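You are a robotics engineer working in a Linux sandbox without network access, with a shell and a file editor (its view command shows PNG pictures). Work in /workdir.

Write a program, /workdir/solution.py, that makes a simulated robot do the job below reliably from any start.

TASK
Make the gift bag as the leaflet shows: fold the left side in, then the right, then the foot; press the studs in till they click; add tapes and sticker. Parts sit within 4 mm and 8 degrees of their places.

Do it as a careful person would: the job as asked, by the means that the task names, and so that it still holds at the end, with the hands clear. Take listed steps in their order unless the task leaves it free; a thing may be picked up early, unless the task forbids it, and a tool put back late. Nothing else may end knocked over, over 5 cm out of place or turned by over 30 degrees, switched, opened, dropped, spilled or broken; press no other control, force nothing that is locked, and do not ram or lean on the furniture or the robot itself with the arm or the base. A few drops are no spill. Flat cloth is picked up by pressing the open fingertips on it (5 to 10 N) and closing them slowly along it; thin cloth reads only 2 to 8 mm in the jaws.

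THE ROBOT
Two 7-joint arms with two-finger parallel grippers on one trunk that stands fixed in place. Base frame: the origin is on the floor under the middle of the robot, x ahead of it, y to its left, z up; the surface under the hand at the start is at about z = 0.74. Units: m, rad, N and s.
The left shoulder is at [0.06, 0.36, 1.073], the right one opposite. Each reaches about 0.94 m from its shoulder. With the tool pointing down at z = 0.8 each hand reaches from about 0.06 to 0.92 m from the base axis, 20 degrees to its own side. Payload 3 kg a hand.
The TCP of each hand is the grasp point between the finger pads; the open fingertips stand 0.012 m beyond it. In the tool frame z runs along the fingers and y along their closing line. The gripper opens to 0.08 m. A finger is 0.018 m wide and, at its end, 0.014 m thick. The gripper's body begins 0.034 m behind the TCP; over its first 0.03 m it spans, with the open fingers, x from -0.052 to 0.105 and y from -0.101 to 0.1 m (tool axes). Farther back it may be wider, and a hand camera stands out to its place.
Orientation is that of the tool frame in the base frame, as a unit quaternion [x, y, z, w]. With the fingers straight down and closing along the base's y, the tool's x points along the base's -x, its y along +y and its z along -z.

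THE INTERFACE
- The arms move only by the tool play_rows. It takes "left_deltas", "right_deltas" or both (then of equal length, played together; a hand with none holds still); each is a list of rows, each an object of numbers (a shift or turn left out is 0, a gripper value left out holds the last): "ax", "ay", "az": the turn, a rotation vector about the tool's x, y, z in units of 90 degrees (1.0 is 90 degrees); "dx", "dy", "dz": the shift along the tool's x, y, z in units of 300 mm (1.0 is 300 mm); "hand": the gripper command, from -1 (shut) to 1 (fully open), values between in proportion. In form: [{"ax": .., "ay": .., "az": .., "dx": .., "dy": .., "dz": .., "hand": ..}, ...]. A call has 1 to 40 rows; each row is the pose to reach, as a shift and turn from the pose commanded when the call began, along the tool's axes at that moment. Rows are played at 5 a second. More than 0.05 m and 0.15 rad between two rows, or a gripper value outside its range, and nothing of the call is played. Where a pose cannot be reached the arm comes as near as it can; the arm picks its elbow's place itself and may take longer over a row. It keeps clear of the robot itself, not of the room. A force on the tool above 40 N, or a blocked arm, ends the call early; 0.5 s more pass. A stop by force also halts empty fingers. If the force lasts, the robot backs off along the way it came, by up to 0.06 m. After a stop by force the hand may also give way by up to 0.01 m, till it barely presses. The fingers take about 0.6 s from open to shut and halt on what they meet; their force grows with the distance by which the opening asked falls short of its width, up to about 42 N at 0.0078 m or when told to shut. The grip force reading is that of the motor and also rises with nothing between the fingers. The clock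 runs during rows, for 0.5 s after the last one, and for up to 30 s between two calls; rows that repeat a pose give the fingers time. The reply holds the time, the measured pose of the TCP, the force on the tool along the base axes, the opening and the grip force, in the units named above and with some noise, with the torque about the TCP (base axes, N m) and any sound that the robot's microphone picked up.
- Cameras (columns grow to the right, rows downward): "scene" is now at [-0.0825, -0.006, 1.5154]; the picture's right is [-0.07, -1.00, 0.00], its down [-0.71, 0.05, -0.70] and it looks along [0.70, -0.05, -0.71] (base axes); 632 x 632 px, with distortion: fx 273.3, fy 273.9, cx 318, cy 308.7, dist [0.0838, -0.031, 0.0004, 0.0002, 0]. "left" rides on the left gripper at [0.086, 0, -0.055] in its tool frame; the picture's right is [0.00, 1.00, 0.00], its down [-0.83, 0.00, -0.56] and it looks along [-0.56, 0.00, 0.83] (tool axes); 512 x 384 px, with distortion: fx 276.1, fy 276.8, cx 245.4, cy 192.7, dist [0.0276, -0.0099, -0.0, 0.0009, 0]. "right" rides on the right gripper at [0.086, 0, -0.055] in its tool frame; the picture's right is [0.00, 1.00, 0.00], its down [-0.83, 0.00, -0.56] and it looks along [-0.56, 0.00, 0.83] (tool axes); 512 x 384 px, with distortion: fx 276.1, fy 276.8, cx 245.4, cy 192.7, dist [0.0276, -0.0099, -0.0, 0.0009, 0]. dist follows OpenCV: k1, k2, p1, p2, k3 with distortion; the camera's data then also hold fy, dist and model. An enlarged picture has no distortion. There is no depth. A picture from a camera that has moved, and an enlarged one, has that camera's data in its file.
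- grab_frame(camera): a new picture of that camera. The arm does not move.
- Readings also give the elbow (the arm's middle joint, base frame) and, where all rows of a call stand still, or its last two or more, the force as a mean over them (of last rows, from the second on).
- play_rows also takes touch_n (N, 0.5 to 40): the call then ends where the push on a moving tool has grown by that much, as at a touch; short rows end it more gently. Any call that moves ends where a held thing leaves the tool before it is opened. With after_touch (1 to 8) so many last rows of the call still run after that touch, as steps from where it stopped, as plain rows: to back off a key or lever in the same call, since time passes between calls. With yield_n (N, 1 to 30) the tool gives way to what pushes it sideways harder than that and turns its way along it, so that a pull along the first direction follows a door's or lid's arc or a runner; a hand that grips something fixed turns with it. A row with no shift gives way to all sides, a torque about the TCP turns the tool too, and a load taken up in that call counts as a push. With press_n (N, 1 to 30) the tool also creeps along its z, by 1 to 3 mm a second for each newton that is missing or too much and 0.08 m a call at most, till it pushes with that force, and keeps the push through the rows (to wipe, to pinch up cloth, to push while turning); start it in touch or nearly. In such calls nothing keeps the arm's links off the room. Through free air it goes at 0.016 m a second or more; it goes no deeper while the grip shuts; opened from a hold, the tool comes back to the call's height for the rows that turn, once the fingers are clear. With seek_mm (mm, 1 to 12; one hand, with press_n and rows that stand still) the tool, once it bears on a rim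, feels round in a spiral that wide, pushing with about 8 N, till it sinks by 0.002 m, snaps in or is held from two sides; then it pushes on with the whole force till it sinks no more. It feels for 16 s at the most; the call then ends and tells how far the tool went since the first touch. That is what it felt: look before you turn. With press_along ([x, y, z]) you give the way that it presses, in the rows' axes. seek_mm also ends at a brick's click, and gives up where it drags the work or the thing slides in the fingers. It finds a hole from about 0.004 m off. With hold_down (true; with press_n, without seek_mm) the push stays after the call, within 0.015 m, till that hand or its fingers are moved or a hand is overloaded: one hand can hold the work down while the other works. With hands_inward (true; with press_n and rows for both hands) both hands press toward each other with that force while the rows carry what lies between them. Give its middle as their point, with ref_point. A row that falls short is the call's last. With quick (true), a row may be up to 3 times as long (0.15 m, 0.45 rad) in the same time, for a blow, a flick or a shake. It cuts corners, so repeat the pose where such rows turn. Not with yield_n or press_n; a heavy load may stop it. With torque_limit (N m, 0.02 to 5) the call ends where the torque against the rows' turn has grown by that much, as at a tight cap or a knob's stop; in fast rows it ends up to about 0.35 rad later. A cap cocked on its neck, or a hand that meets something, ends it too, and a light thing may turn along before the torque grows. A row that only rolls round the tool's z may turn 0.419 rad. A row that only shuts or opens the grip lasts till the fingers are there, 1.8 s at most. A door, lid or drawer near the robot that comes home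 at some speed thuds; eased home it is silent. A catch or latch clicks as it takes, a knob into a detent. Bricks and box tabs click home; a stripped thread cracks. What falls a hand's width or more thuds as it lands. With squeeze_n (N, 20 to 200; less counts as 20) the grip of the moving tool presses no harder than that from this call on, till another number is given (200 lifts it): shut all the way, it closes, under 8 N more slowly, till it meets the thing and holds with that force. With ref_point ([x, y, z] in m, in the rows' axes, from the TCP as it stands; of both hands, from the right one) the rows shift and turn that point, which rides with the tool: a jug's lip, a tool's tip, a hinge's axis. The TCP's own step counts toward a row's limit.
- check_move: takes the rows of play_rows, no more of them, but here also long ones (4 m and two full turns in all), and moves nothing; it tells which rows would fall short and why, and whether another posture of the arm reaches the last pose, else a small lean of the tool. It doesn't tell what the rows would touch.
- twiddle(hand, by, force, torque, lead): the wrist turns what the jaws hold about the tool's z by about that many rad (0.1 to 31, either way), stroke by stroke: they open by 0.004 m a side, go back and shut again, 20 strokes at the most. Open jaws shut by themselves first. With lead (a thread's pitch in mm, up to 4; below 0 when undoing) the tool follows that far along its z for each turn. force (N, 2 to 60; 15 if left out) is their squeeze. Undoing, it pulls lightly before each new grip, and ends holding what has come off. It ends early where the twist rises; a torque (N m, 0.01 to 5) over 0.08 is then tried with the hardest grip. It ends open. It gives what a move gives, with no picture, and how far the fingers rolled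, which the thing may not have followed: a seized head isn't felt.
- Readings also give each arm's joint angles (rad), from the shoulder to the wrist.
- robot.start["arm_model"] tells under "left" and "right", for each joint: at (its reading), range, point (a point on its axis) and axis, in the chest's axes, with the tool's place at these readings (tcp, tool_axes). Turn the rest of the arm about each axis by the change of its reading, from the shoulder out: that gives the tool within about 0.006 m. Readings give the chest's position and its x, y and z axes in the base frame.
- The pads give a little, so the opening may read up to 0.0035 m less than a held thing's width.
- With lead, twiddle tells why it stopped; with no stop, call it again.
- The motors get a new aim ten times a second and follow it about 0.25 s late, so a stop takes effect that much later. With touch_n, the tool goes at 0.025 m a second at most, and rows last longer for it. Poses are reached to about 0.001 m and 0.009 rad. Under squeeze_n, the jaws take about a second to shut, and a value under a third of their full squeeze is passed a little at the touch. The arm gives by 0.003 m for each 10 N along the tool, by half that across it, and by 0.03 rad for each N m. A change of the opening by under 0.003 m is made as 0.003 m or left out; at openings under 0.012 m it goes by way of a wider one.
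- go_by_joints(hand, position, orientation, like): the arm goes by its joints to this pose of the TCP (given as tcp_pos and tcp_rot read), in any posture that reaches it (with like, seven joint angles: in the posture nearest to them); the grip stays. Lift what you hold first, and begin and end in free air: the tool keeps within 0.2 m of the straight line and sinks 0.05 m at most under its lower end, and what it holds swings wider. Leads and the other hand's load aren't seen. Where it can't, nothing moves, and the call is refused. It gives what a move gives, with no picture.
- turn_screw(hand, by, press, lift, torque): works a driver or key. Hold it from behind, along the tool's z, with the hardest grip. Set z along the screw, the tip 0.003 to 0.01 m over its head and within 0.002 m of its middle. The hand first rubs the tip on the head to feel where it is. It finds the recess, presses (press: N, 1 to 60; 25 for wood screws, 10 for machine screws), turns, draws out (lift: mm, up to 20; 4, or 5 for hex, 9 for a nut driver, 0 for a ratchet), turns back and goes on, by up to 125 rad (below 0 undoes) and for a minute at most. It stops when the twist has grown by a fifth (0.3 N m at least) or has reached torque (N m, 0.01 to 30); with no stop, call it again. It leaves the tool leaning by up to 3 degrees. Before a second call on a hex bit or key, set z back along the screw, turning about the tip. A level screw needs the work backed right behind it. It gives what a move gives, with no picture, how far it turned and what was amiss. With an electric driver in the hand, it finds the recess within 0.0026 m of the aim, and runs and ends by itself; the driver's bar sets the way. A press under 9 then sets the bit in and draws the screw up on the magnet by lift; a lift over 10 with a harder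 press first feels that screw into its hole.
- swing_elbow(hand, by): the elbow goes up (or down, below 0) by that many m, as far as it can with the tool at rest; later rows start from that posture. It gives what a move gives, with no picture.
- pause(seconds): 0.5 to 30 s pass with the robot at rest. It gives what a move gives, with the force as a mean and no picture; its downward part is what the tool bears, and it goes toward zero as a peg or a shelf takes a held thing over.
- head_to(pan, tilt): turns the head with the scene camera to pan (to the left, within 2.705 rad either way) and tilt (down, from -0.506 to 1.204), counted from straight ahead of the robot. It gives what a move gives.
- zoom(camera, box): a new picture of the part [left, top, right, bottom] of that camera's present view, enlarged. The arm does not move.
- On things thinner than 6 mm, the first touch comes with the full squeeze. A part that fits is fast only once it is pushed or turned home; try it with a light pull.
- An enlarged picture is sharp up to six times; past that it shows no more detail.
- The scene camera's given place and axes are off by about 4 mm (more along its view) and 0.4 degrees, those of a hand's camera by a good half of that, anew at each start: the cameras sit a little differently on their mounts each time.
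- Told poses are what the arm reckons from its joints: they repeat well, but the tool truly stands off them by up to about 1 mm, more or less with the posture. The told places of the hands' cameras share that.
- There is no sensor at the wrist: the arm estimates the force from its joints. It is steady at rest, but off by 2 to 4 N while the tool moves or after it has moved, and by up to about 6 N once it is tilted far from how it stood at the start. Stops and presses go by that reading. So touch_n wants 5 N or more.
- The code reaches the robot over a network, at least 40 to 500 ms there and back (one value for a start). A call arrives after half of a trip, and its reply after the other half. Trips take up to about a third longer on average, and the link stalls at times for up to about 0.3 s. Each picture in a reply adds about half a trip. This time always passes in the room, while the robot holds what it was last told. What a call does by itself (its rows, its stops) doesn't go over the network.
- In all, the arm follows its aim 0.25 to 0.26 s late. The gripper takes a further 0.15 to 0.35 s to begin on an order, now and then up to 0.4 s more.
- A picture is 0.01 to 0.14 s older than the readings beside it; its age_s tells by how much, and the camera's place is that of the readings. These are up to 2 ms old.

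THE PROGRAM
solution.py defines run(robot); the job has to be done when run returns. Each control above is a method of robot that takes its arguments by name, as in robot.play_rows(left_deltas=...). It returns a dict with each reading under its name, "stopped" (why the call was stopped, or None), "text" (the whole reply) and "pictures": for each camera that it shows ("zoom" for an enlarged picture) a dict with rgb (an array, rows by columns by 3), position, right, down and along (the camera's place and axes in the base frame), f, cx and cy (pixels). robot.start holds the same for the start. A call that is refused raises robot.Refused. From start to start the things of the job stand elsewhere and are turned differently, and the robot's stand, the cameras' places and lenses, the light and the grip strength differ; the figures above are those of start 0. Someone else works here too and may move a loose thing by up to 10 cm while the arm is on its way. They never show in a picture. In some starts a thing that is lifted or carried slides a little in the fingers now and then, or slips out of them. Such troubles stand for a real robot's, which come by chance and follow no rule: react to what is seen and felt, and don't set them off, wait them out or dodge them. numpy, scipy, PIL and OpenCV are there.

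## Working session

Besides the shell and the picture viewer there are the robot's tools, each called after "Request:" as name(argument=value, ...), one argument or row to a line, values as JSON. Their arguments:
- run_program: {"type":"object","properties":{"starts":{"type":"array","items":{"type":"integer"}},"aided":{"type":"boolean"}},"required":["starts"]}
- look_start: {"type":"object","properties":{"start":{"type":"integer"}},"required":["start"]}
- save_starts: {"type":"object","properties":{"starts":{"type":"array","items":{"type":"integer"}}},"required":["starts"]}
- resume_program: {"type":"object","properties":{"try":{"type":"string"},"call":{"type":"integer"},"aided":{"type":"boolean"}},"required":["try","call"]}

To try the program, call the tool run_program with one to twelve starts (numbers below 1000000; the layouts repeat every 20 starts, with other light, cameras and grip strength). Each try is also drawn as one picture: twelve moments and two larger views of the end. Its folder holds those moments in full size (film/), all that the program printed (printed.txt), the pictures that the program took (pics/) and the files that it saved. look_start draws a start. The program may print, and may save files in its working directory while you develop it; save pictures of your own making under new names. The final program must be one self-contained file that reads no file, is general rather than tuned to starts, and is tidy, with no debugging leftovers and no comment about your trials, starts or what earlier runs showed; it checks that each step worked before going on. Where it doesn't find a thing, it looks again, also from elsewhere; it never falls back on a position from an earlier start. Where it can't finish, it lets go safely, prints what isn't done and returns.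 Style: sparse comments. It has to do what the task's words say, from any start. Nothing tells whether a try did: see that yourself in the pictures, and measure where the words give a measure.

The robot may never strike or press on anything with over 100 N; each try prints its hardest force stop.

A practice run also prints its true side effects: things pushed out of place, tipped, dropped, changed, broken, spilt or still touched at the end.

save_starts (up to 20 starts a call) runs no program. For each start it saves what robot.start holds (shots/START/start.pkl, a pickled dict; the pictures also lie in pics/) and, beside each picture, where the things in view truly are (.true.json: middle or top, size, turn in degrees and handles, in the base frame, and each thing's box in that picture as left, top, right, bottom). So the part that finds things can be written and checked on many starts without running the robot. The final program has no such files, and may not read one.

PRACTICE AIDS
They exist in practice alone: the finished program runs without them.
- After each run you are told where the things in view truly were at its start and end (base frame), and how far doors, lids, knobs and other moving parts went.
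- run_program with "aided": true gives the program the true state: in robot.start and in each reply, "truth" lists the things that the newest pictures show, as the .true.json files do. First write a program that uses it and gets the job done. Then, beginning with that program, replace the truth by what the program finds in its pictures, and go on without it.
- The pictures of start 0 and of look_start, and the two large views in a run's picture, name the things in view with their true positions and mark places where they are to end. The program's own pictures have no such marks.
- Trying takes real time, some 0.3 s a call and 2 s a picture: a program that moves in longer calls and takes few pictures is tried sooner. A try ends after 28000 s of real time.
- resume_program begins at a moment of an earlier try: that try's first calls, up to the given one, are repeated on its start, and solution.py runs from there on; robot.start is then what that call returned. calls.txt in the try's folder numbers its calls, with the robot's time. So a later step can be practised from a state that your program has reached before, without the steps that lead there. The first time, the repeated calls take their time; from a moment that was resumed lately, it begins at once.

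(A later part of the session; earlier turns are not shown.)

View /tmp/a.png

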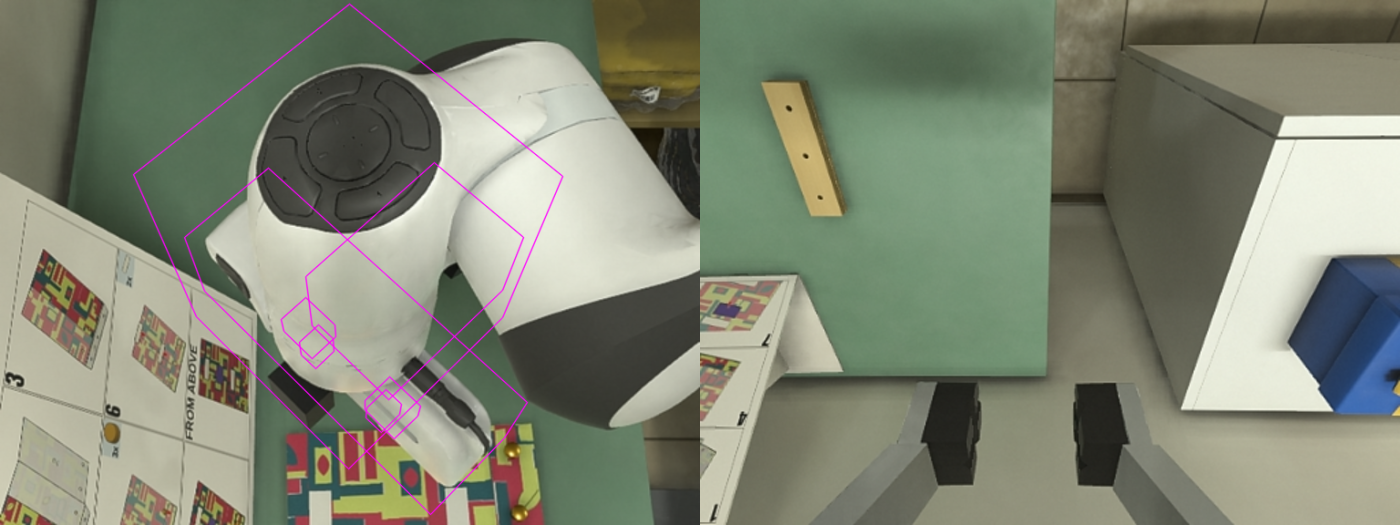

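```bash
cd /workdir && ls && cat build.sh && cat src/10_math.py src/20_view.py src/30_sheet.py
```

```text
build.sh
dev
devlib.py
ed.py
last.sh
lg.sh
mont.py
picio.py
pics
py.sh
resume.py
runs
shots
solution.py
src
start0
t
tab.py
tab2.py
#!/bin/sh
# build.sh [extra dev files]: no argument = final program
cd /workdir; cat src/*.py "$@" > solution.py; python3 -c "import ast;ast.parse(open('solution.py').read())"; wc -l solution.py
"""Gift bag: fold the three flaps, press in the studs, add the tapes and the sticker."""
from functools import cached_property
from itertools import product

import cv2
import numpy as np
from scipy.spatial.transform import Rotation

X, Y, Z = np.eye(3)
NO_POINTS = np.zeros((0, 3))
rad, deg = np.radians, np.degrees

TABLE_Z = 0.74
WORK_AREA = np.array(list(product((0.22, 0.98), (-0.56, 0.52), [TABLE_Z])))

# The bag's frame: u to the right, v from the foot to the mouth.
HALF_U, HALF_V = 0.08, 0.11
SIDE, FOOT, FOOT_TAPER = 0.092, 0.04, 0.006
LEFT_FLAP, RIGHT_FLAP, FOOT_FLAP = range(3)
FLAP_NAMES = ("left side", "right side", "foot")
HINGE_RISE = (0.0003, 0.001, 0.002)
OPEN_ANGLES = rad([20.0, 20.0, 32.0])
STUD_PLACES = ((0.0, -0.09), (-0.055, -0.09), (0.055, -0.09))
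# Name, colour, length, width and place along v.
LABELS = (("first tape", "white", 0.06, 0.019, -0.035), ("second tape", "white", 0.06, 0.019, 0.08),
          ("sticker", "purple", 0.052, 0.03, 0.023))


class Trouble(Exception):
    """A step can't go on as planned."""


def unit(v):
    return np.asarray(v, float) / (np.linalg.norm(v) + 1e-12)


def turn(vector):
    return Rotation.from_rotvec(vector).as_matrix()


def heading(angle):
    return np.array([np.cos(angle), np.sin(angle), 0.0])


def azimuth(v):
    return np.arctan2(v[1], v[0])


def apart(a, b):
    """The level distance between two points."""
    return np.hypot(*(a - b)[:2])


def wrap(angle, centre=0.0):
    return centre + (angle - centre + np.pi) % (2 * np.pi) - np.pi


def ramp(x, low, high):
    return np.clip((x - low) / (high - low), 0.0, 1.0)


def disc(size):
    return cv2.getStructuringElement(cv2.MORPH_ELLIPSE, (size, size))


def blobs(mask, least=1):
    """The pixels (column, row) of each connected patch, largest first."""
    count, labels, stats, _ = cv2.connectedComponentsWithStats(mask.astype(np.uint8))
    order = sorted(range(1, count), key=lambda k: -stats[k, 4])
    return [np.argwhere(labels == k)[:, ::-1].astype(float) for k in order if stats[k, 4] >= least]


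def depth_in(polygon, points):
    """How far each point lies inside a convex polygon."""
    polygon = np.asarray(polygon)[:, :2]
    edges = np.roll(polygon, -1, axis=0) - polygon
    normals = np.c_[-edges[:, 1], edges[:, 0]] / (np.linalg.norm(edges, axis=1, keepdims=True) + 1e-12)
    if np.sum(normals * (polygon.mean(0) - polygon)) < 0:
        normals = -normals
    return (np.asarray(points)[..., :2] @ normals.T - np.sum(normals * polygon, axis=1)).min(-1)


def solve(misses, x, width, rounds=5):
    """Robust least squares. Misses and unknowns come in units of their spread; misses beyond `width` count little."""
    for _ in range(rounds):
        miss = misses(x)
        slopes = np.array([misses(x + 1e-3 * step) - miss for step in np.eye(len(x))]) / 1e-3
        weighted = slopes / (1 + (miss / width) ** 2) ** 1.5
        x = x - np.linalg.solve(weighted @ slopes.T + np.eye(len(x)), weighted @ miss + x)
    return x


class Pose:
    """A place with three axes (columns). Adding a vector shifts it."""

    def __init__(self, at, axes):
        self.at, self.axes = np.array(at, float), np.array(axes, float)

    def __add__(self, shift):
        return Pose(self.at + shift, self.axes)

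    def world(self, points):
        return self.at + np.asarray(points) @ self.axes.T

    def local(self, points):
        return (points - self.at) @ self.axes

    def turn_to(self, other):
        return Rotation.from_matrix(self.axes.T @ other.axes).as_rotvec()


class Box:
    """A box between two corners in the axes of a pose."""

    def __init__(self, pose, low, high):
        self.pose, self.low, self.high = pose, np.minimum(low, high), np.maximum(low, high)

    def points(self, spacing=1.0):
        counts = np.ceil((self.high - self.low) / spacing).astype(int) + 1
        lattice = np.array(list(product(*map(np.linspace, self.low, self.high, counts))))
        return self.pose.world(lattice[np.any(np.isclose(lattice, self.low) | np.isclose(lattice, self.high), axis=1)])

    def gap(self, cloud):
        """The distance to the nearest point of a cloud; below zero where that lies inside."""
        beyond = np.abs(self.pose.local(cloud) - (self.high + self.low) / 2) - (self.high - self.low) / 2
        return (np.linalg.norm(np.maximum(beyond, 0), axis=1) + np.minimum(beyond.max(1), 0)).min(initial=1.0)

    def blocks(self, eye, points, margin=0.0):
        """Which points it hides from an eye."""
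        start, rays = self.pose.local(eye), (points - eye) @ self.pose.axes + 1e-12
        ends = np.sort([(self.low - margin - start) / rays, (self.high + margin - start) / rays], axis=0)
        return np.maximum(ends[0].max(-1), 0.0) < np.minimum(ends[1].min(-1), 1.0)


def clearance(boxes, cloud):
    return min(box.gap(cloud) for box in boxes)


# ---------------------------------------------------------------- pictures

def chroma(rgb):
    """Greenness and warmth; neither changes in a shadow."""
    r, g, b = np.moveaxis(np.log(rgb + 5.0), -1, 0)
    return np.stack([g - (r + b) / 2, (r - b) / 2], -1)


class View:
    """A picture with its camera. Colours are told relative to the table's, as likenesses from 0 to 1."""

    def __init__(self, picture, camera, mount, tint=None):
        self.camera = camera
        self.rgb = np.asarray(picture["rgb"], np.float32)
        self.told = Pose(picture["position"], np.c_[picture["right"], picture["down"], picture["along"]])
        self.focal = np.array([picture["f"], picture.get("fy", picture["f"])])
        self.centre = np.array([picture["cx"], picture["cy"]]) - 0.5
        self.dist = np.asarray(picture.get("dist", np.zeros(5)), float)
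        self.set_mount(mount)
        smooth = cv2.GaussianBlur(self.rgb, (0, 0), 0.7)
        colour, value = chroma(smooth), smooth.max(-1)
        self.tint, level = self._table_colour(colour[::3, ::3], value[::3, ::3], tint)
        self.green, self.warm = np.moveaxis(colour - self.tint, -1, 0).astype(np.float32)
        self.light = (value / level).astype(np.float32)
        self.hidden = np.zeros(value.shape, bool)

    @staticmethod
    def _table_colour(colour, value, tint):
        colour, value = colour[value > 40], value[value > 40]
        if tint is None:
            greenish = colour[(colour[:, 0] > 0.13) & (colour[:, 0] < 0.32) & (np.abs(colour[:, 1]) < 0.3)]
            tint = np.median(greenish, axis=0) if len(greenish) else np.array([0.2, 0.0])
        for _ in range(3):
            near = np.linalg.norm(colour - tint, axis=1) < 0.05
            if near.sum() <= 0.03 * len(near):
                return tint, 0.6 * np.percentile(value, 80) if len(value) else 100.0
            tint = np.median(colour[near], axis=0)
        return tint, np.median(value[near])

    @cached_property
    def foreign(self):
        return ramp(np.hypot(np.minimum(self.green, 0.6 * self.green), 1.2 * self.warm), 0.06, 0.13)

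    @cached_property
    def paper(self):
        return self.foreign * ramp(self.light, 0.3, 0.5)

    @cached_property
    def vivid(self):
        vivid = self.paper * ramp(np.hypot(self.green + 0.16, self.warm - 0.03), 0.15, 0.25)
        return cv2.morphologyEx(vivid, cv2.MORPH_CLOSE, disc(3))

    @cached_property
    def white(self):
        return np.maximum(self.foreign - self.vivid, 0) * ramp(self.light, 0.6, 0.9)

    @cached_property
    def purple(self):
        return ramp(-self.green, 0.25, 0.4) * ramp(0.1 * -self.green - self.warm, 0.0, 0.08)

    @cached_property
    def wood(self):
        return ramp(self.warm, 0.12, 0.2) * ramp(0.2 - np.abs(self.green + 0.04), 0.0, 0.06)

    @cached_property
    def gold(self):
        return ramp(self.warm + 0.3 * self.green, 0.4, 0.56) * ramp(self.light, 0.15, 0.3)

    def set_mount(self, mount):
        self.eye = Pose(self.told.world(mount[:3]), self.told.axes @ turn(mount[3:]))

    def project(self, points):
        q = self.eye.local(points)
        x, y = np.clip(np.moveaxis(q[..., :2] / np.maximum(q[..., 2:], 1e-3), -1, 0), -1.7, 1.7)
        k1, k2, p1, p2, k3 = self.dist
        r2 = np.minimum(x * x + y * y, 2.9)
        gain = 1 + r2 * (k1 + r2 * (k2 + r2 * k3))
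        return self.centre + self.focal * np.stack([x * gain + 2 * p1 * x * y + p2 * (r2 + 2 * x * x),
                                                    y * gain + 2 * p2 * x * y + p1 * (r2 + 2 * y * y)], -1)

    def rays(self, pixels):
        flat = ((np.reshape(pixels, (-1, 1, 2)) - self.centre) / self.focal).astype(np.float64)
        flat = cv2.undistortPoints(flat, np.eye(3), self.dist)[:, 0]
        return np.c_[flat, np.ones(len(flat))] @ self.eye.axes.T

    def meet(self, rays, z):
        """Where rays from the camera meet a level."""
        return self.eye.at + rays * ((z - self.eye.at[2]) / np.minimum(rays[:, 2:], -1e-3))

    def scale(self, point):
        """Pixels to the metre at a point."""
        return self.focal[0] / max(self.eye.local(point)[2], 1e-3)

    def shows(self, pixels, margin=3):
        size = np.array(self.hidden.shape[::-1]) - 1
        columns, rows = np.clip(np.round(pixels), 0, size).astype(int).T
        return np.all((pixels >= margin) & (pixels <= size - margin), axis=-1) & ~self.hidden[rows, columns]

    @staticmethod
    def sample(image, pixels):
        pixels = pixels.astype(np.float32)
        return cv2.remap(image.astype(np.float32), pixels[..., 0], pixels[..., 1], cv2.INTER_LINEAR)

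    def cover(self, solids, grow=0):
        """The pixels that convex solids, each given by points, cover."""
        mask = np.zeros(self.hidden.shape, np.uint8)
        for points in solids:
            points = points[self.eye.local(points)[:, 2] > 0.02]
            if len(points) > 2:
                cv2.fillConvexPoly(mask, cv2.convexHull(np.round(self.project(points) * 8).astype(np.int32)), 1, shift=3)
        return cv2.dilate(mask, disc(2 * grow + 1)) > 0

    def normals(self, points, ahead, middles):
        """The pixels of points on outlines, and the normals there that lead away from the middles."""
        pixels = self.project(points)
        normals = (self.project(ahead) - pixels)[:, ::-1] * (1, -1)
        normals /= np.linalg.norm(normals, axis=1, keepdims=True) + 1e-9
        return pixels, normals * np.where(np.sum(normals * (pixels - self.project(middles)), axis=1) < 0, -1, 1)[:, None]

    def edges(self, likeness, pixels, normals, reach):
        """Seeks along each outward normal for where `likeness` ends. Gives the spots and which were found."""
        steps = np.arange(-2 * int(reach) - 8, 2 * int(reach) + 9) / 2
        lines = pixels[:, None] + normals[:, None] * steps[:, None]
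        sideways = normals[:, None, ::-1] * (1, -1)
        like = sum(self.sample(likeness, lines + k * sideways) for k in (-1, 0, 1)) / 3
        rgb = sum(self.sample(self.rgb, lines + k * sideways) ** 2.2 for k in (-1, 0, 1)) / 3e3
        n = len(steps) - 16
        contrast = sum(like[:, k:k + n] - like[:, 16 - k:16 - k + n] for k in range(7)) / 7
        best = np.argmax(contrast - 0.15 * np.abs(steps[8:-8]) / reach, axis=1)
        rows = np.arange(len(pixels))
        window = rgb[rows[:, None], best[:, None] + np.arange(17)]
        step = window[:, 13:].mean(1) - window[:, :4].mean(1)
        slope = np.maximum(np.einsum("nkc,nc->nk", np.diff(window[:, 2:15], axis=1), step), 0) ** 2 + 1e-6
        offset = steps[best + 8] + slope @ (np.arange(12) - 5.5) / slope.sum(1) / 2
        found = pixels + normals * offset[:, None]
        return found, (contrast[rows, best] > 0.55) & (np.abs(offset) < reach)

    def match(self, likeness, solids, centre, yaws, span, cell):
        """Slides the silhouette of some solids over the level of `centre`. Gives (score, place, yaw), best first."""
        shadows = [[(self.meet(centre + points @ turn(Z * yaw).T - self.eye.at, centre[2]) - centre)[:, :2] / cell
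                    for points in solids] for yaw in yaws]
        half, slide = int(max(np.abs(part).max() for shadow in shadows for part in shadow)) + 6, int(span / cell)
        steps = np.arange(-half - slide, half + slide + 1) * cell
        pixels = self.project(centre + X * steps[None, :, None] + Y * steps[:, None, None])
        like, fits = self.sample(likeness * ~self.hidden, pixels), self.sample((2 * likeness - 1) * ~self.hidden, pixels)
        found = []
        for yaw, shadow in zip(yaws, shadows):
            inner = np.zeros((2 * half + 1,) * 2, np.uint8)
            for part in shadow:
                cv2.fillConvexPoly(inner, cv2.convexHull(np.round((part + half) * 8).astype(np.int32)), 1, shift=3)
            outer, rim = cv2.dilate(inner, disc(9)) - inner, inner - cv2.erode(inner, disc(9))
            scores = (cv2.matchTemplate(fits, np.float32(inner / inner.sum() + rim / rim.sum()) / 2, cv2.TM_CCORR)
                      - cv2.matchTemplate(like, np.float32(outer / outer.sum()), cv2.TM_CCORR))
            _, score, _, spot = cv2.minMaxLoc(scores)
            found.append((score, centre + np.r_[np.array(spot) - slide, 0] * cell, yaw))
        return sorted(found, key=lambda item: -item[0])

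    def find(self, likeness, solids, centre, yaw, span, swing, cell):
        """Matches coarsely, then finely. Gives the score and the pose."""
        for coarse in (3, 1):
            step = np.clip(1.5 * coarse * cell / np.abs(np.vstack(solids)[:, :2]).max(), 0.01, 0.15)
            yaws = yaw + step * np.arange(-round(swing / step), round(swing / step) + 1)
            score, centre, yaw = self.match(likeness, solids, centre, yaws, span, coarse * cell)[0]
            span, swing = 16 * cell, 2 * step
        return score, Pose(centre, turn(Z * yaw))


# ---------------------------------------------------------------- the sheet

class Sheet:
    """The panel's middle (top face), its yaw and the three flaps' angles."""

    PANEL = np.array([(-HALF_U, -HALF_V), (HALF_U, -HALF_V), (HALF_U, HALF_V), (-HALF_U, HALF_V)])
    WING = np.array([(0, 0.0023 - HALF_V), (SIDE, 0.0023 - HALF_V), (SIDE, HALF_V), (0, HALF_V)])
    TAPERED = np.array([(0, -HALF_U), (FOOT, FOOT_TAPER - HALF_U), (FOOT, HALF_U - FOOT_TAPER), (0, HALF_U)])
    OUTLINES = (WING * (1, -1), WING, TAPERED, PANEL)

    def __init__(self, state):
        self.state = np.array(state, float)
        self.centre, self.yaw, self.angles = self.state[:3], self.state[3], self.state[4:]
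        self.u, self.v = heading(self.yaw), heading(self.yaw + np.pi / 2)

    def at(self, u, v, height=0.0):
        return self.centre + self.u * u + self.v * v + Z * height

    def local(self, points):
        return (points - self.centre) @ np.c_[self.u, self.v, Z]

    def moved(self, centre, yaw):
        return Sheet(np.r_[centre, yaw, self.angles])

    def bent(self, flap, angle):
        state = self.state.copy()
        state[4 + flap] = angle
        return Sheet(state)

    def hinge(self, flap):
        """The middle of a flap's fold line and the level direction in which the open flap points."""
        out = (-self.u, self.u, -self.v)[flap]
        return self.centre + out * (HALF_V if flap == FOOT_FLAP else HALF_U) + Z * HINGE_RISE[flap], out

    def frames(self):
        """Origin and axes of the left, right and foot flap and of the panel; the last axis leaves the inner face."""
        frames = []
        for flap, angle in enumerate(self.angles):
            origin, out = self.hinge(flap)
            normal = Z * np.cos(angle) - out * np.sin(angle)
            frames.append([origin - HINGE_RISE[flap] * normal, out * np.cos(angle) + Z * np.sin(angle),
                           (-out[1], out[0], 0.0), normal])
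        return np.array(frames + [[self.centre, self.u, self.v, Z]])

    def points(self, faces, spots):
        frames = self.frames()[faces]
        return frames[..., 0, :] + frames[..., 1, :] * spots[..., :1] + frames[..., 2, :] * spots[..., 1:]

    def faces(self):
        return [self.points(k, outline) for k, outline in enumerate(self.OUTLINES)]

    def boxes(self):
        return [Box(Pose(frame[0], frame[1:].T), np.r_[outline.min(0), 0], np.r_[outline.max(0), 0])
                for frame, outline in zip(self.frames(), self.OUTLINES)]

    def agreement(self, view):
        """The area (m2) in which the view shows the pale inside or the vivid print as this state would."""
        faces, frames = self.faces(), self.frames()
        gain = np.zeros(view.hidden.shape, np.float32)
        for k in (3, 0, 1, 2):
            inner = (view.eye.at - frames[k, 0]) @ frames[k, 3] > 0
            mask = view.cover([faces[k]]) & ~view.hidden
            gain[mask] = 2 * view.paper[mask] - view.vivid[mask] - 1 if inner else 2 * view.vivid[mask] - 1
        return gain.sum() / view.scale(self.centre) ** 2

    def outline(self, view, reach):
        """Finds the silhouette in a view: faces, spots on them, normals and pixels, and how many were sought."""
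        faces, spots, ahead = [], [], []
        for k, corners in enumerate(self.OUTLINES):
            for a, b in zip(corners, np.roll(corners, -1, axis=0)):
                for s in np.arange(0.004, np.linalg.norm(b - a) - 0.003, 0.004):
                    faces.append(k)
                    spots.append(a + unit(b - a) * s)
                    ahead.append(a + unit(b - a) * (s + 0.001))
        faces, spots, corners = np.array(faces), np.array(spots), np.array(self.faces())
        pixels, normals = view.normals(self.points(faces, spots), self.points(faces, np.array(ahead)), corners.mean(1)[faces])
        scale = view.scale(self.centre)
        keep = view.shows(pixels, 6) & view.shows(pixels + 3 * normals, 3)
        for polygon, gap in product(view.project(corners), (0.3, 2.0, 2.0 + 0.003 * scale)):
            keep &= depth_in(polygon, pixels + normals * gap) < 0
        faces, spots, pixels, normals = faces[keep], spots[keep], pixels[keep], normals[keep]
        if not keep.any():
            return faces, spots, normals, pixels, 0
        found, good = view.edges(view.paper, pixels, normals, max(reach * scale, 2.5))
        good &= view.shows(found, 5)
        return faces[good], spots[good], normals[good], found[good], len(good)


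def outline_misses(view, sheet, marks, shift=0.0):
    faces, spots, normals, found, _ = marks
    return np.sum((view.project(sheet.points(faces, spots) + shift) - found) * normals, axis=1) / view.scale(sheet.centre)


def fit_sheet(views, sheet, reaches=(0.012, 0.005, 0.0025)):
    """Fits the sheet's silhouette to the views. Gives the sheet and the share of its outline that was seen."""
    prior, scaled = sheet.state, np.zeros(7)
    slack = np.r_[0.01, 0.01, 0.0001, 0.1, 0.06, 0.06, 0.08]

    def misses(scaled):
        return np.concatenate([outline_misses(view, Sheet(prior + scaled * slack), mark) for view, mark in zip(views, marks)])

    for reach in reaches:
        marks = [Sheet(prior + scaled * slack).outline(view, reach) for view in views]
        if sum(len(mark[0]) for mark in marks) < 15:
            return sheet, 0.0
        scaled = solve(lambda x: misses(x) / 0.0015, scaled, reach / 0.006)
    state = prior + scaled * slack
    state[4:] = np.clip(state[4:], 0.0, np.pi)
    return Sheet(state), np.sum(np.abs(misses(scaled)) < 0.0013) / sum(mark[4] for mark in marks)


def read_angle(views, sheet, flap):
    """The sheet with that flap at the angle which the views agree with best."""
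    trials = [sheet.bent(flap, angle) for angle in rad(np.r_[10:130:10, 130:181:4])]
    return max(trials, key=lambda trial: sum(trial.agreement(view) for view in views))


def foot_angle(views, sheet):
    """The angle at which two views show the same print on the foot's outer face, or None."""
    spots = np.array(list(product(np.linspace(0.012, FOOT - 0.003, 14), np.linspace(-0.07, 0.07, 80))))

    def likeness(angle):
        points = sheet.bent(FOOT_FLAP, angle).points(FOOT_FLAP, spots)
        prints = [view.sample(np.dstack([view.green, view.warm]), view.project(points)[None])[0] for view in views]
        return unit((prints[0] - prints[0].mean(0)).ravel()) @ unit((prints[1] - prints[1].mean(0)).ravel())

    angle = max(rad(np.arange(80, 181, 2)), key=likeness)
    return angle if likeness(angle) > 0.6 else None


def find_sheet(view, guesses, span, swing):
    """Looks for the sheet round some guesses. Gives it with the share of its outline that was seen."""
    found = []
    for guess in guesses:
        solids = guess.moved(np.zeros(3), 0.0).faces()
        matches = view.match(view.paper, solids, guess.centre, guess.yaw + np.arange(-swing, swing + 0.01, 0.08), span, 0.005)
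        _, centre, yaw = matches[0]
        _, centre, yaw = view.match(view.paper, solids, centre, yaw + np.linspace(-0.09, 0.09, 7), 0.03, 0.003)[0]
        found.append(fit_sheet([view], guess.moved(centre, yaw)))
    return max(found, key=lambda item: item[0].agreement(view) + 0.01 * item[1])


# ---------------------------------------------------------------- the cameras' seats

CAMERA = Pose((0.086, 0, -0.055), np.c_[(0, 1, 0), (-0.8265, 0, -0.5629), (-0.5629, 0, 0.8265)])
HAND_SLACK = (0.002, 0.002, 0.003, 0.004, 0.004, 0.004)
HEAD_SLACK = (0.004, 0.004, 0.012, 0.007, 0.007, 0.007)
# Edges of a wide open finger's pad that its camera sees, in the tool's axes.
PAD_EDGES = np.array([[(8.32, 41.53, 9.13), (8.7, 49.73, 8.97)], [(8.7, 49.73, 8.97), (8.99, 49.63, -7.98)],
                      [(8.03, 47.64, -7.51), (-8.09, 48.13, -7.05)], [(-8.09, 48.13, -7.05), (-8.33, 41.06, -6.68)]]) / 1000


def pad_marks(view, reach):
    """Points on the finger pads' outlines, with their normals and the pixels where they were found."""
    edges = view.told.world(CAMERA.local(np.stack([PAD_EDGES, PAD_EDGES * (1, -1, 1)])))
    starts, ends = edges[:, :, :1], edges[:, :, 1:]
    points = (starts + (ends - starts) * np.linspace(0.22, 0.78, 5)[:, None]).reshape(-1, 3)
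    middles = np.repeat(edges.mean((1, 2)), 20, axis=0)
    pixels, normals = view.normals(points, np.repeat(ends.reshape(-1, 3), 5, axis=0), middles)
    level = np.median(view.sample(view.light, view.project(0.7 * middles + 0.3 * points)[None]))
    found, good = view.edges(1 - ramp(view.light / max(level, 0.02), 1.3, 1.7), pixels, normals, reach)
    return points[good], normals[good], found[good]


def fit_mounts(views, sheet):
    """Finds how each camera sits, from the sheet's outline and the open fingers. Gives mounts, sheet and shares."""
    cameras = sorted({view.camera for view in views})
    slack = np.concatenate([(0.01, 0.01, 0.003, 0.1, 0.06, 0.06, 0.08)] + [np.full(3 * len(views), 0.0005)]
                           + [HEAD_SLACK if name == "scene" else HAND_SLACK for name in cameras])

    def apply(scaled):
        x = scaled * slack
        mounts = dict(zip(cameras, x[7 + 3 * len(views):].reshape(-1, 6)))
        for view in views:
            view.set_mount(mounts[view.camera])
        return mounts, Sheet(sheet.state + x[:7]), x[7:7 + 3 * len(views)].reshape(-1, 3)

    def misses(scaled):
        _, trial, shifts = apply(scaled)
        return np.concatenate(
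            [outline_misses(view, trial, mark, shift) / 0.0009 for view, mark, shift in zip(views, marks, shifts)]
            + [np.sum((view.project(points) - found) * normals, axis=1) / 0.7 for view, (points, normals, found) in pads])

    scaled = np.zeros(len(slack))
    for reach, pad_reach, width in ((0.016, 0, 6.0), (0.007, 0, 2.0), (0.004, 9, 4.0), (0.003, 3, 1.0)):
        _, fitted, _ = apply(scaled)
        marks = [fitted.outline(view, reach) for view in views]
        pads = [(view, pad_marks(view, pad_reach)) for view in views if pad_reach and view.camera != "scene"]
        scaled = solve(misses, scaled, width, 3)
    mounts, fitted, shifts = apply(scaled)
    shares = [np.sum(np.abs(outline_misses(view, fitted, mark, shift)) < 0.0013) / max(mark[4], 1)
              for view, mark, shift in zip(views, marks, shifts)]
    return mounts, fitted, shares
```

```bash
cd /workdir && cat src/35_parts.py src/40_arm.py
```

```text
# ---------------------------------------------------------------- the other things on the table

RACK_TOP = 0.045
# Colour, and the box in the thing's own axes: tilt, low corner and high corner.
FIXTURES = {"leaflet": ("foreign", rad(-30), (-0.21, 0, 0), (0.21, 0, 0.305)),
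            "stud holder": ("wood", 0.0, (-0.018, -0.07, 0), (0.018, 0.07, 0.016)),
            "tape holder": ("foreign", 0.0, (-0.025, -0.095, 0), (0.025, 0.095, RACK_TOP))}


def find_fixture(view, name, table_z, last=None):
    """The thing's box, or None. It is sought near its last place if it has one."""
    colour, tilt, low, high = FIXTURES[name]
    solid = Box(Pose(np.zeros(3), turn(X * tilt)), low, high).points()
    centre, span = (WORK_AREA.mean(0), 0.6) if last is None else (last.pose.at, 0.14)
    centre, yaw, swing = np.r_[centre[:2], table_z], -np.pi / 2, np.pi / 2
    for _ in range(2):
        score, pose = view.find(getattr(view, colour), [solid], centre, yaw, span, swing, 0.002)
        centre, yaw, span, swing = pose.at, wrap(azimuth(pose.axes[:, 0]), -np.pi / 2), 0.05, 0.3
    return Box(Pose(centre, pose.axes @ turn(X * tilt)), low, high) if score > 0.08 else None


def find_table(view, table_z):
    """The outline of the table's top, as far as it is in view."""
    bare = ((view.foreign < 0.4) & (view.light > 0.45) & ~view.hidden).astype(np.uint8)
    patches = blobs(cv2.morphologyEx(bare, cv2.MORPH_OPEN, disc(9)), 1500)
    if not patches:
        raise Trouble("the table isn't in view")
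    hull = cv2.convexHull(np.vstack([patch for patch in patches if len(patch) > 0.2 * len(patches[0])]).astype(np.float32))
    outline = view.meet(view.rays(cv2.approxPolyDP(hull, 2.0, True)[:, 0]), table_z)
    # The near edge's face has the top's colour.
    return outline + X * 0.012 * (outline[:, :1] < outline[:, 0].min() + 0.08)


def find_label(view, label, centre, yaw, span, cell):
    """Looks for a tape or the sticker lying level. Gives the score and its pose."""
    _, colour, length, width, _ = label
    solid = np.array(list(product((-length / 2, length / 2), (-width / 2, width / 2), [0.0])))
    return view.find(getattr(view, colour), [solid], centre, yaw, span, 0.25, cell)


class Stud:
    """The middle of a stud's head, and its axis from the pin to the top."""

    PROFILE = np.array([(0.9, -9.0), (1.6, -8.0), (6.8, -5.0), (7.0, -4.5), (7.0, 2.5), (6.5, 3.7), (5.2, 4.5), (0, 5.0)]) / 1000
    RESTING_TILTS = rad([0, 33, 92, 180])

    def __init__(self, centre, axis=Z):
        self.centre, self.axis = np.array(centre, float), unit(axis)
        self.tilt = np.arccos(np.clip(self.axis[2], -1, 1))

    def extent(self, directions):
        """How far it reaches from the head's middle in each direction."""
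        along = (directions @ self.axis)[..., None]
        return (self.PROFILE[:, 0] * np.sqrt(np.maximum(1 - along ** 2, 0)) + self.PROFILE[:, 1] * along).max(-1)

    def points(self):
        return self.centre + 0.007 * np.array([heading(a) + Z * h for a in np.arange(8) * np.pi / 4 for h in (-0.7, 0.7)])


def gold_patches(view, level, least):
    """Patches of gold that cover at least that share of a stud, each with its place on a level."""
    found = []
    for patch in blobs(cv2.morphologyEx((view.gold > 0.5).astype(np.uint8) * ~view.hidden, cv2.MORPH_CLOSE, disc(3)), 6):
        place = view.meet(view.rays(patch.mean(0)), level)[0]
        if least < len(patch) / (np.pi * (0.007 * view.scale(place)) ** 2) < 4:
            found.append((place, patch))
    return found


def stud_outline(view, near, screens):
    """The normals of planes through the camera that graze a stud, save where one of the boxes screens it."""
    patches = [item for item in gold_patches(view, near[2], 0.3) if apart(item[0], near) < 0.02]
    if not patches:
        return NO_POINTS
    place, patch = min(patches, key=lambda item: apart(item[0], near))
    ways = np.array([heading(a)[:2] for a in np.arange(48) * np.pi / 24])
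    steps = np.linspace(-0.001, 0.003, 41) * view.scale(place)
    lines = patch[np.argmax(patch @ ways.T, axis=0)][:, None] + ways[:, None] * steps[:, None]
    # Its wall mirrors the table, so the edge lies where the last of the yellow fades.
    yellow = view.sample(view.warm + 0.6 * view.green, lines)
    yellow = yellow - yellow[:, -6:].mean(1, keepdims=True) > 0.17
    rim = lines[np.arange(len(ways)), len(steps) - 1 - np.argmax(yellow[:, ::-1], axis=1)]
    rays = view.rays(rim)
    good = yellow.any(1) & view.shows(lines[:, -1])
    for box in screens:
        good &= ~box.blocks(view.eye.at, view.eye.at + rays * (view.eye.local(place)[2] - 0.006), 0.0015)
    planes = np.cross(view.rays(rim + ways[:, ::-1] * (-1, 1)), rays)[good]
    return planes / np.linalg.norm(planes, axis=1, keepdims=True)


def crispness(view, point, radius):
    """How much fine detail the view shows round a point."""
    scale, grey = view.scale(point), np.log(view.rgb[..., 0] + view.rgb[..., 1] + 30)
    detail = cv2.GaussianBlur(grey, (0, 0), 0.0003 * scale) - cv2.GaussianBlur(grey, (0, 0), 0.0006 * scale)
    spots = np.array([[heading(a)[:2] * r for a in np.arange(40) * np.pi / 20] for r in np.sqrt(np.linspace(0.02, 1, 12))])
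    return view.sample(detail, view.project(point) + spots * radius * scale).std()


def fit_stud(views, near, screens):
    """Fits a stud to its silhouettes in close views from different sides. Gives it, or None."""
    outlines = [stud_outline(view, near, screens) for view in views]
    counts = [len(outline) for outline in outlines]
    if sorted(counts)[-2] < 24:
        return None
    normals = np.vstack(outlines)
    eyes = np.repeat([view.eye.at for view in views], counts, axis=0)
    sights = np.repeat([view.eye.axes[:, :2] for view in views], counts, axis=0)

    def stud(x, axes):
        return Stud(near + 0.02 * x[:3], axes @ (x[3], x[4], 0.5))

    def misses(x, axes):
        # The last numbers let each silhouette slide a little in its picture.
        trial, slides = stud(x, axes), 0.0005 * np.repeat(x[5:].reshape(-1, 2), counts, axis=0)
        centres = trial.centre + np.einsum("nij,nj->ni", sights, slides)
        overlap = np.sum(normals * (centres - eyes), axis=1) + trial.extent(normals)
        return overlap / np.where(overlap > 0, 0.0005, 0.00025)

    fits = []
    for tilt, way in [(0, 0), (np.pi, 0)] + list(product(rad([35, 90, 135]), np.arange(6) * np.pi / 3)):
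        axes, x = turn(heading(way) * tilt), np.zeros(5 + 2 * len(views))
        for width in (100.0, 1.5):
            x = solve(lambda x: misses(x, axes), x, width, 4)
        fits.append(((np.sum(np.minimum(misses(x, axes) ** 2, 4)) + x[5:] @ x[5:]) / len(normals), stud(x, axes)))
    misfit, best = min(fits, key=lambda fit: fit[0])
    if abs(best.axis[2]) > 0.7:
        # On end, the outline is nearly the same both ways up; only a pin shows sharp edges on the top.
        top = best.centre + 0.007 * np.sign(best.axis[2]) * best.axis
        inverted = np.mean([crispness(view, top, 0.0026) for view, count in zip(views, counts) if count >= 24]) > 0.045
        misfit, best = min((fit for fit in fits if (fit[1].axis[2] < 0) == inverted), key=lambda fit: fit[0], default=(9.0, None))
    if best: best.misfit, best.fits, best.crisp = misfit, fits, [round(1000 * crispness(view, best.centre + 0.007 * Z, 0.0026)) for view in views]
    return best if misfit < 1.2 else None


# ---------------------------------------------------------------- the robot

TIP = 0.012
WIDE = 0.08
REST_JOINTS = (0.1, -0.59, -0.38, 2.52, -0.22, 1.18, -0.13)


def pointing(yaw=0.0, pitch=0.0, roll=0.0):
    """Tool axes with the fingers down. At no yaw the camera is on the robot's side; pitch raises it."""
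    return turn(Z * yaw) @ np.diag([-1.0, 1.0, -1.0]) @ turn(Y * pitch) @ turn(X * roll)


def placing(point, axes, target):
    """The pose that brings a point of the tool to a target."""
    return Pose(target - axes @ np.asarray(point, float), axes)


def hand_boxes(pose, width):
    """The fingers (the first four boxes), the body, the camera and the wrist."""
    fingers = [((-half, side * width / 2, near), (half, side * (width / 2 + thick), far)) for side in (-1, 1)
               for half, thick, near, far in ((0.009, 0.014, -0.012, TIP), (0.011, 0.027, -0.034, -0.012))]
    return [Box(pose, low, high) for low, high in fingers + [((-0.033, -0.102, -0.11), (0.033, 0.102, -0.034)),
                                                            ((0.0, -0.035, -0.11), (0.106, 0.035, -0.034)),
                                                            ((-0.06, -0.06, -0.26), (0.06, 0.06, -0.11))]]


def surface(boxes, spacing=0.012):
    return np.vstack([box.points(spacing) for box in boxes])


def between(start, way, step):
    """Poses along straight legs, at most `step` apart."""
    poses = []
    for a, b in zip([start] + way, way):
        twist = a.turn_to(b)
        count = int(max(np.linalg.norm(b.at - a.at) / step, np.linalg.norm(twist) / min(0.14, 20 * step)) + 0.999) or 1
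        poses += [Pose(a.at + (b.at - a.at) * k / count, a.axes @ turn(twist * k / count)) for k in range(1, count + 1)]
    return poses


class Arm:
    def __init__(self, rig, side, sign):
        self.rig, self.side, self.sign = rig, side, sign
        self.shoulder = np.array([0.06, 0.36 * sign, 1.073])
        self.rest = Pose((0.42, 0.48 * sign, 1.1), pointing())
        self.aim = self.pose

    def read(self, name):
        return self.rig.readings[f"{self.side}_{name}"]

    @property
    def pose(self):
        return Pose(self.read("tcp_pos"), Rotation.from_quat(self.read("tcp_rot")).as_matrix())

    @property
    def width(self):
        return self.read("width")

    @property
    def load(self):
        return self.read("contact_force")[2]

    def links(self):
        """Points round the upper arm and round the forearm."""
        ball = 0.085 * np.array([unit(corner) for corner in product((-1, 0, 1), repeat=3)])
        joints = self.shoulder, np.array(self.read("elbow")), self.pose.world(-0.207 * Z)
        return [np.vstack([a + ball, b + ball]) for a, b in zip(joints, joints[1:])]

    def settle(self):
        """Brings the elbow of a resting arm back over its shoulder, out of the head's view."""
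        if np.abs(np.subtract(self.read("joint angles"), REST_JOINTS)).max() > 0.45:
            self.rig.call("go_by_joints", hand=self.side, position=self.rest.at.tolist(),
                          orientation=Rotation.from_matrix(self.rest.axes).as_quat().tolist(), like=list(REST_JOINTS))
            self.aim = self.pose

    def yaw(self, pose):
        """The hand's turn about the vertical, within the range that its wrist has."""
        _, _, z, w = Rotation.from_matrix(pose.axes @ pointing().T).as_quat()
        return wrap(2 * np.arctan2(z, w), -1.22 * self.sign)

    def span(self, pose):
        x, y, z = pose.local(self.shoulder)
        return np.hypot(np.hypot(x, y) - 0.088, z + 0.207)

    def slack(self, pose):
        """How far the wrist is from the limits of its reach; from the near one, also with the hand lifted."""
        return min(0.715 - self.span(pose), self.span(pose) - 0.185, self.span(pose + Z * 0.1) - 0.185)

    def can_turn(self, pose):
        return -3.45 < self.sign * (self.yaw(pose) - azimuth(pose.world(-0.207 * Z) - self.shoulder)) < 1.9

    def row(self, pose, width):
        numbers = np.r_[self.aim.local(pose.at) / 0.3, self.aim.turn_to(pose) / (np.pi / 2)]
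        row = dict(zip(("dx", "dy", "dz", "ax", "ay", "az"), numbers.tolist()))
        return row if width is None else {**row, "hand": 2 * width / WIDE - 1}

    def move(self, *way, step=0.045, width=None, **options):
        self.rig.play({self: list(way)}, step, {self: width}, **options)

    def grip(self, width):
        self.move(self.aim, width=width)

    def press(self, touch, force):
        """Comes down to a pose in which the tool just touches, and bears on it with about that force."""
        self.move(touch + Z * 0.005, step=0.012)
        idle, depth = self.load, 0.0
        while self.load - idle < force - 2.0:
            if depth > 0.018:
                raise Trouble("the hand finds nothing to press on")
            depth += max(0.0002 * (force - max(self.load - idle, 0.0)), 0.0008)
            self.move(touch + Z * -depth, step=0.002)

    def route(self, goal, cloud, low):
        """A way to a pose that keeps over the obstacles, and at least at height `low`."""
        start, yaws = self.aim, (self.yaw(self.aim), self.yaw(goal))
        if apart(start.at, goal.at) < 0.02 and np.linalg.norm(start.turn_to(goal)) < 0.1:
            return [goal]

        def room(poses):
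            return min(clearance(hand_boxes(pose, self.width), cloud) for pose in poses)

        wanted = min(0.025, room([start, goal]) - 0.002)
        for top in low + np.array([0.0, 0.05, 0.1, 0.17, 0.27]):
            way = [pose + Z * max(top - pose.at[2], 0.0) for pose in (start, goal)]
            if abs(yaws[1] - yaws[0]) > 2.0:
                middle = Pose((way[0].at + way[1].at) / 2, pointing(np.mean(yaws)))
                way.insert(1, middle)
            if room(between(way[0], way[1:], 0.03)) >= wanted:
                break
        return way + [goal]


class Rig:
    """The robot's calls, with the latest readings and how the cameras sit."""

    def __init__(self, robot):
        self.robot, self.readings, self.clicks = robot, robot.start, 0
        self.arms = self.left, self.right = Arm(self, "left", 1), Arm(self, "right", -1)
        self.mounts = {camera: np.zeros(6) for camera in ("left", "right", "scene")}
        self.tints, self.gaze = {}, None
        self.lenses = {camera: View(robot.start["pictures"][camera], camera, np.zeros(6)) for camera in self.mounts}

    def call(self, name, **arguments):
        try:
            reply = getattr(self.robot, name)(**arguments)
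        except self.robot.Refused as refusal:
            raise Trouble(f"{name} was refused: {refusal}") from None
        if "left_tcp_pos" in reply:
            self.readings = reply
        self.clicks += any(line.startswith("heard") and ("snap" in line or "click" in line) for line in reply["text"].splitlines())
        return reply

    def play(self, ways, step, widths, **options):
        tracks = {arm: between(arm.aim, way, step) for arm, way in ways.items()}
        length = max(map(len, tracks.values()))
        for first in range(0, length, 40):
            parts = {arm: [track[min(k, len(track) - 1)] for k in range(first, min(first + 40, length))]
                     for arm, track in tracks.items()}
            rows = {f"{arm.side}_deltas": [arm.row(pose, widths.get(arm)) for pose in part] for arm, part in parts.items()}
            stopped = self.call("play_rows", **rows, **options)["stopped"]
            for arm, part in parts.items():
                arm.aim = arm.pose if stopped else part[-1]
            if stopped:
                raise Trouble(f"the move stopped ({stopped})")

    def travel(self, goals, cloud, low, widths):
        """Takes hands through free air and checks that they got there."""
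        for limit in (0.0015, 0.004):
            self.play({arm: arm.route(goal, cloud, low) for arm, goal in goals.items()}, 0.045, widths)
            goals = {arm: goal for arm, goal in goals.items()
                     if np.linalg.norm(arm.pose.at - goal.at) + 0.08 * np.linalg.norm(arm.pose.turn_to(goal)) > limit + 0.001}
            if not goals:
                return
            for arm in goals:
                arm.aim = arm.pose
        raise Trouble("a hand doesn't get to its place")

    def turn_head(self, gaze):
        if gaze != self.gaze:
            self.call("head_to", pan=gaze[0], tilt=gaze[1])
            self.gaze, self.lenses["scene"] = gaze, self.picture("scene")

    def picture(self, camera, around=None):
        """A new view, enlarged round some points if they are given. What the arms cover is hidden in it."""
        if around is None:
            picture = self.call("grab_frame", camera=camera)["pictures"][camera]
        else:
            lens = self.lenses[camera]
            if camera != "scene":
                around = lens.told.world(CAMERA.local(getattr(self, camera).pose.local(around)))
            pixels, size = lens.project(around), np.array(lens.hidden.shape[::-1])
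            half = size * np.clip(np.max(np.ptp(pixels, axis=0) / size), 0.17, 0.99) / 2
            middle = np.clip((pixels.min(0) + pixels.max(0)) / 2, half, size - half)
            picture = self.call("zoom", camera=camera, box=np.r_[middle - half, middle + half].astype(int).tolist())["pictures"]["zoom"]
        view = View(picture, camera, self.mounts[camera], self.tints.get(camera))
        self.tints.setdefault(camera, view.tint)
        boxes = [box for arm in self.arms for box in hand_boxes(arm.pose, arm.width)[:4 if arm.side == camera else None]]
        links = [link for arm in self.arms if arm.side != camera for link in arm.links()]
        view.hidden = view.cover([box.points(0.04) for box in boxes] + links, 4)
        return view
```

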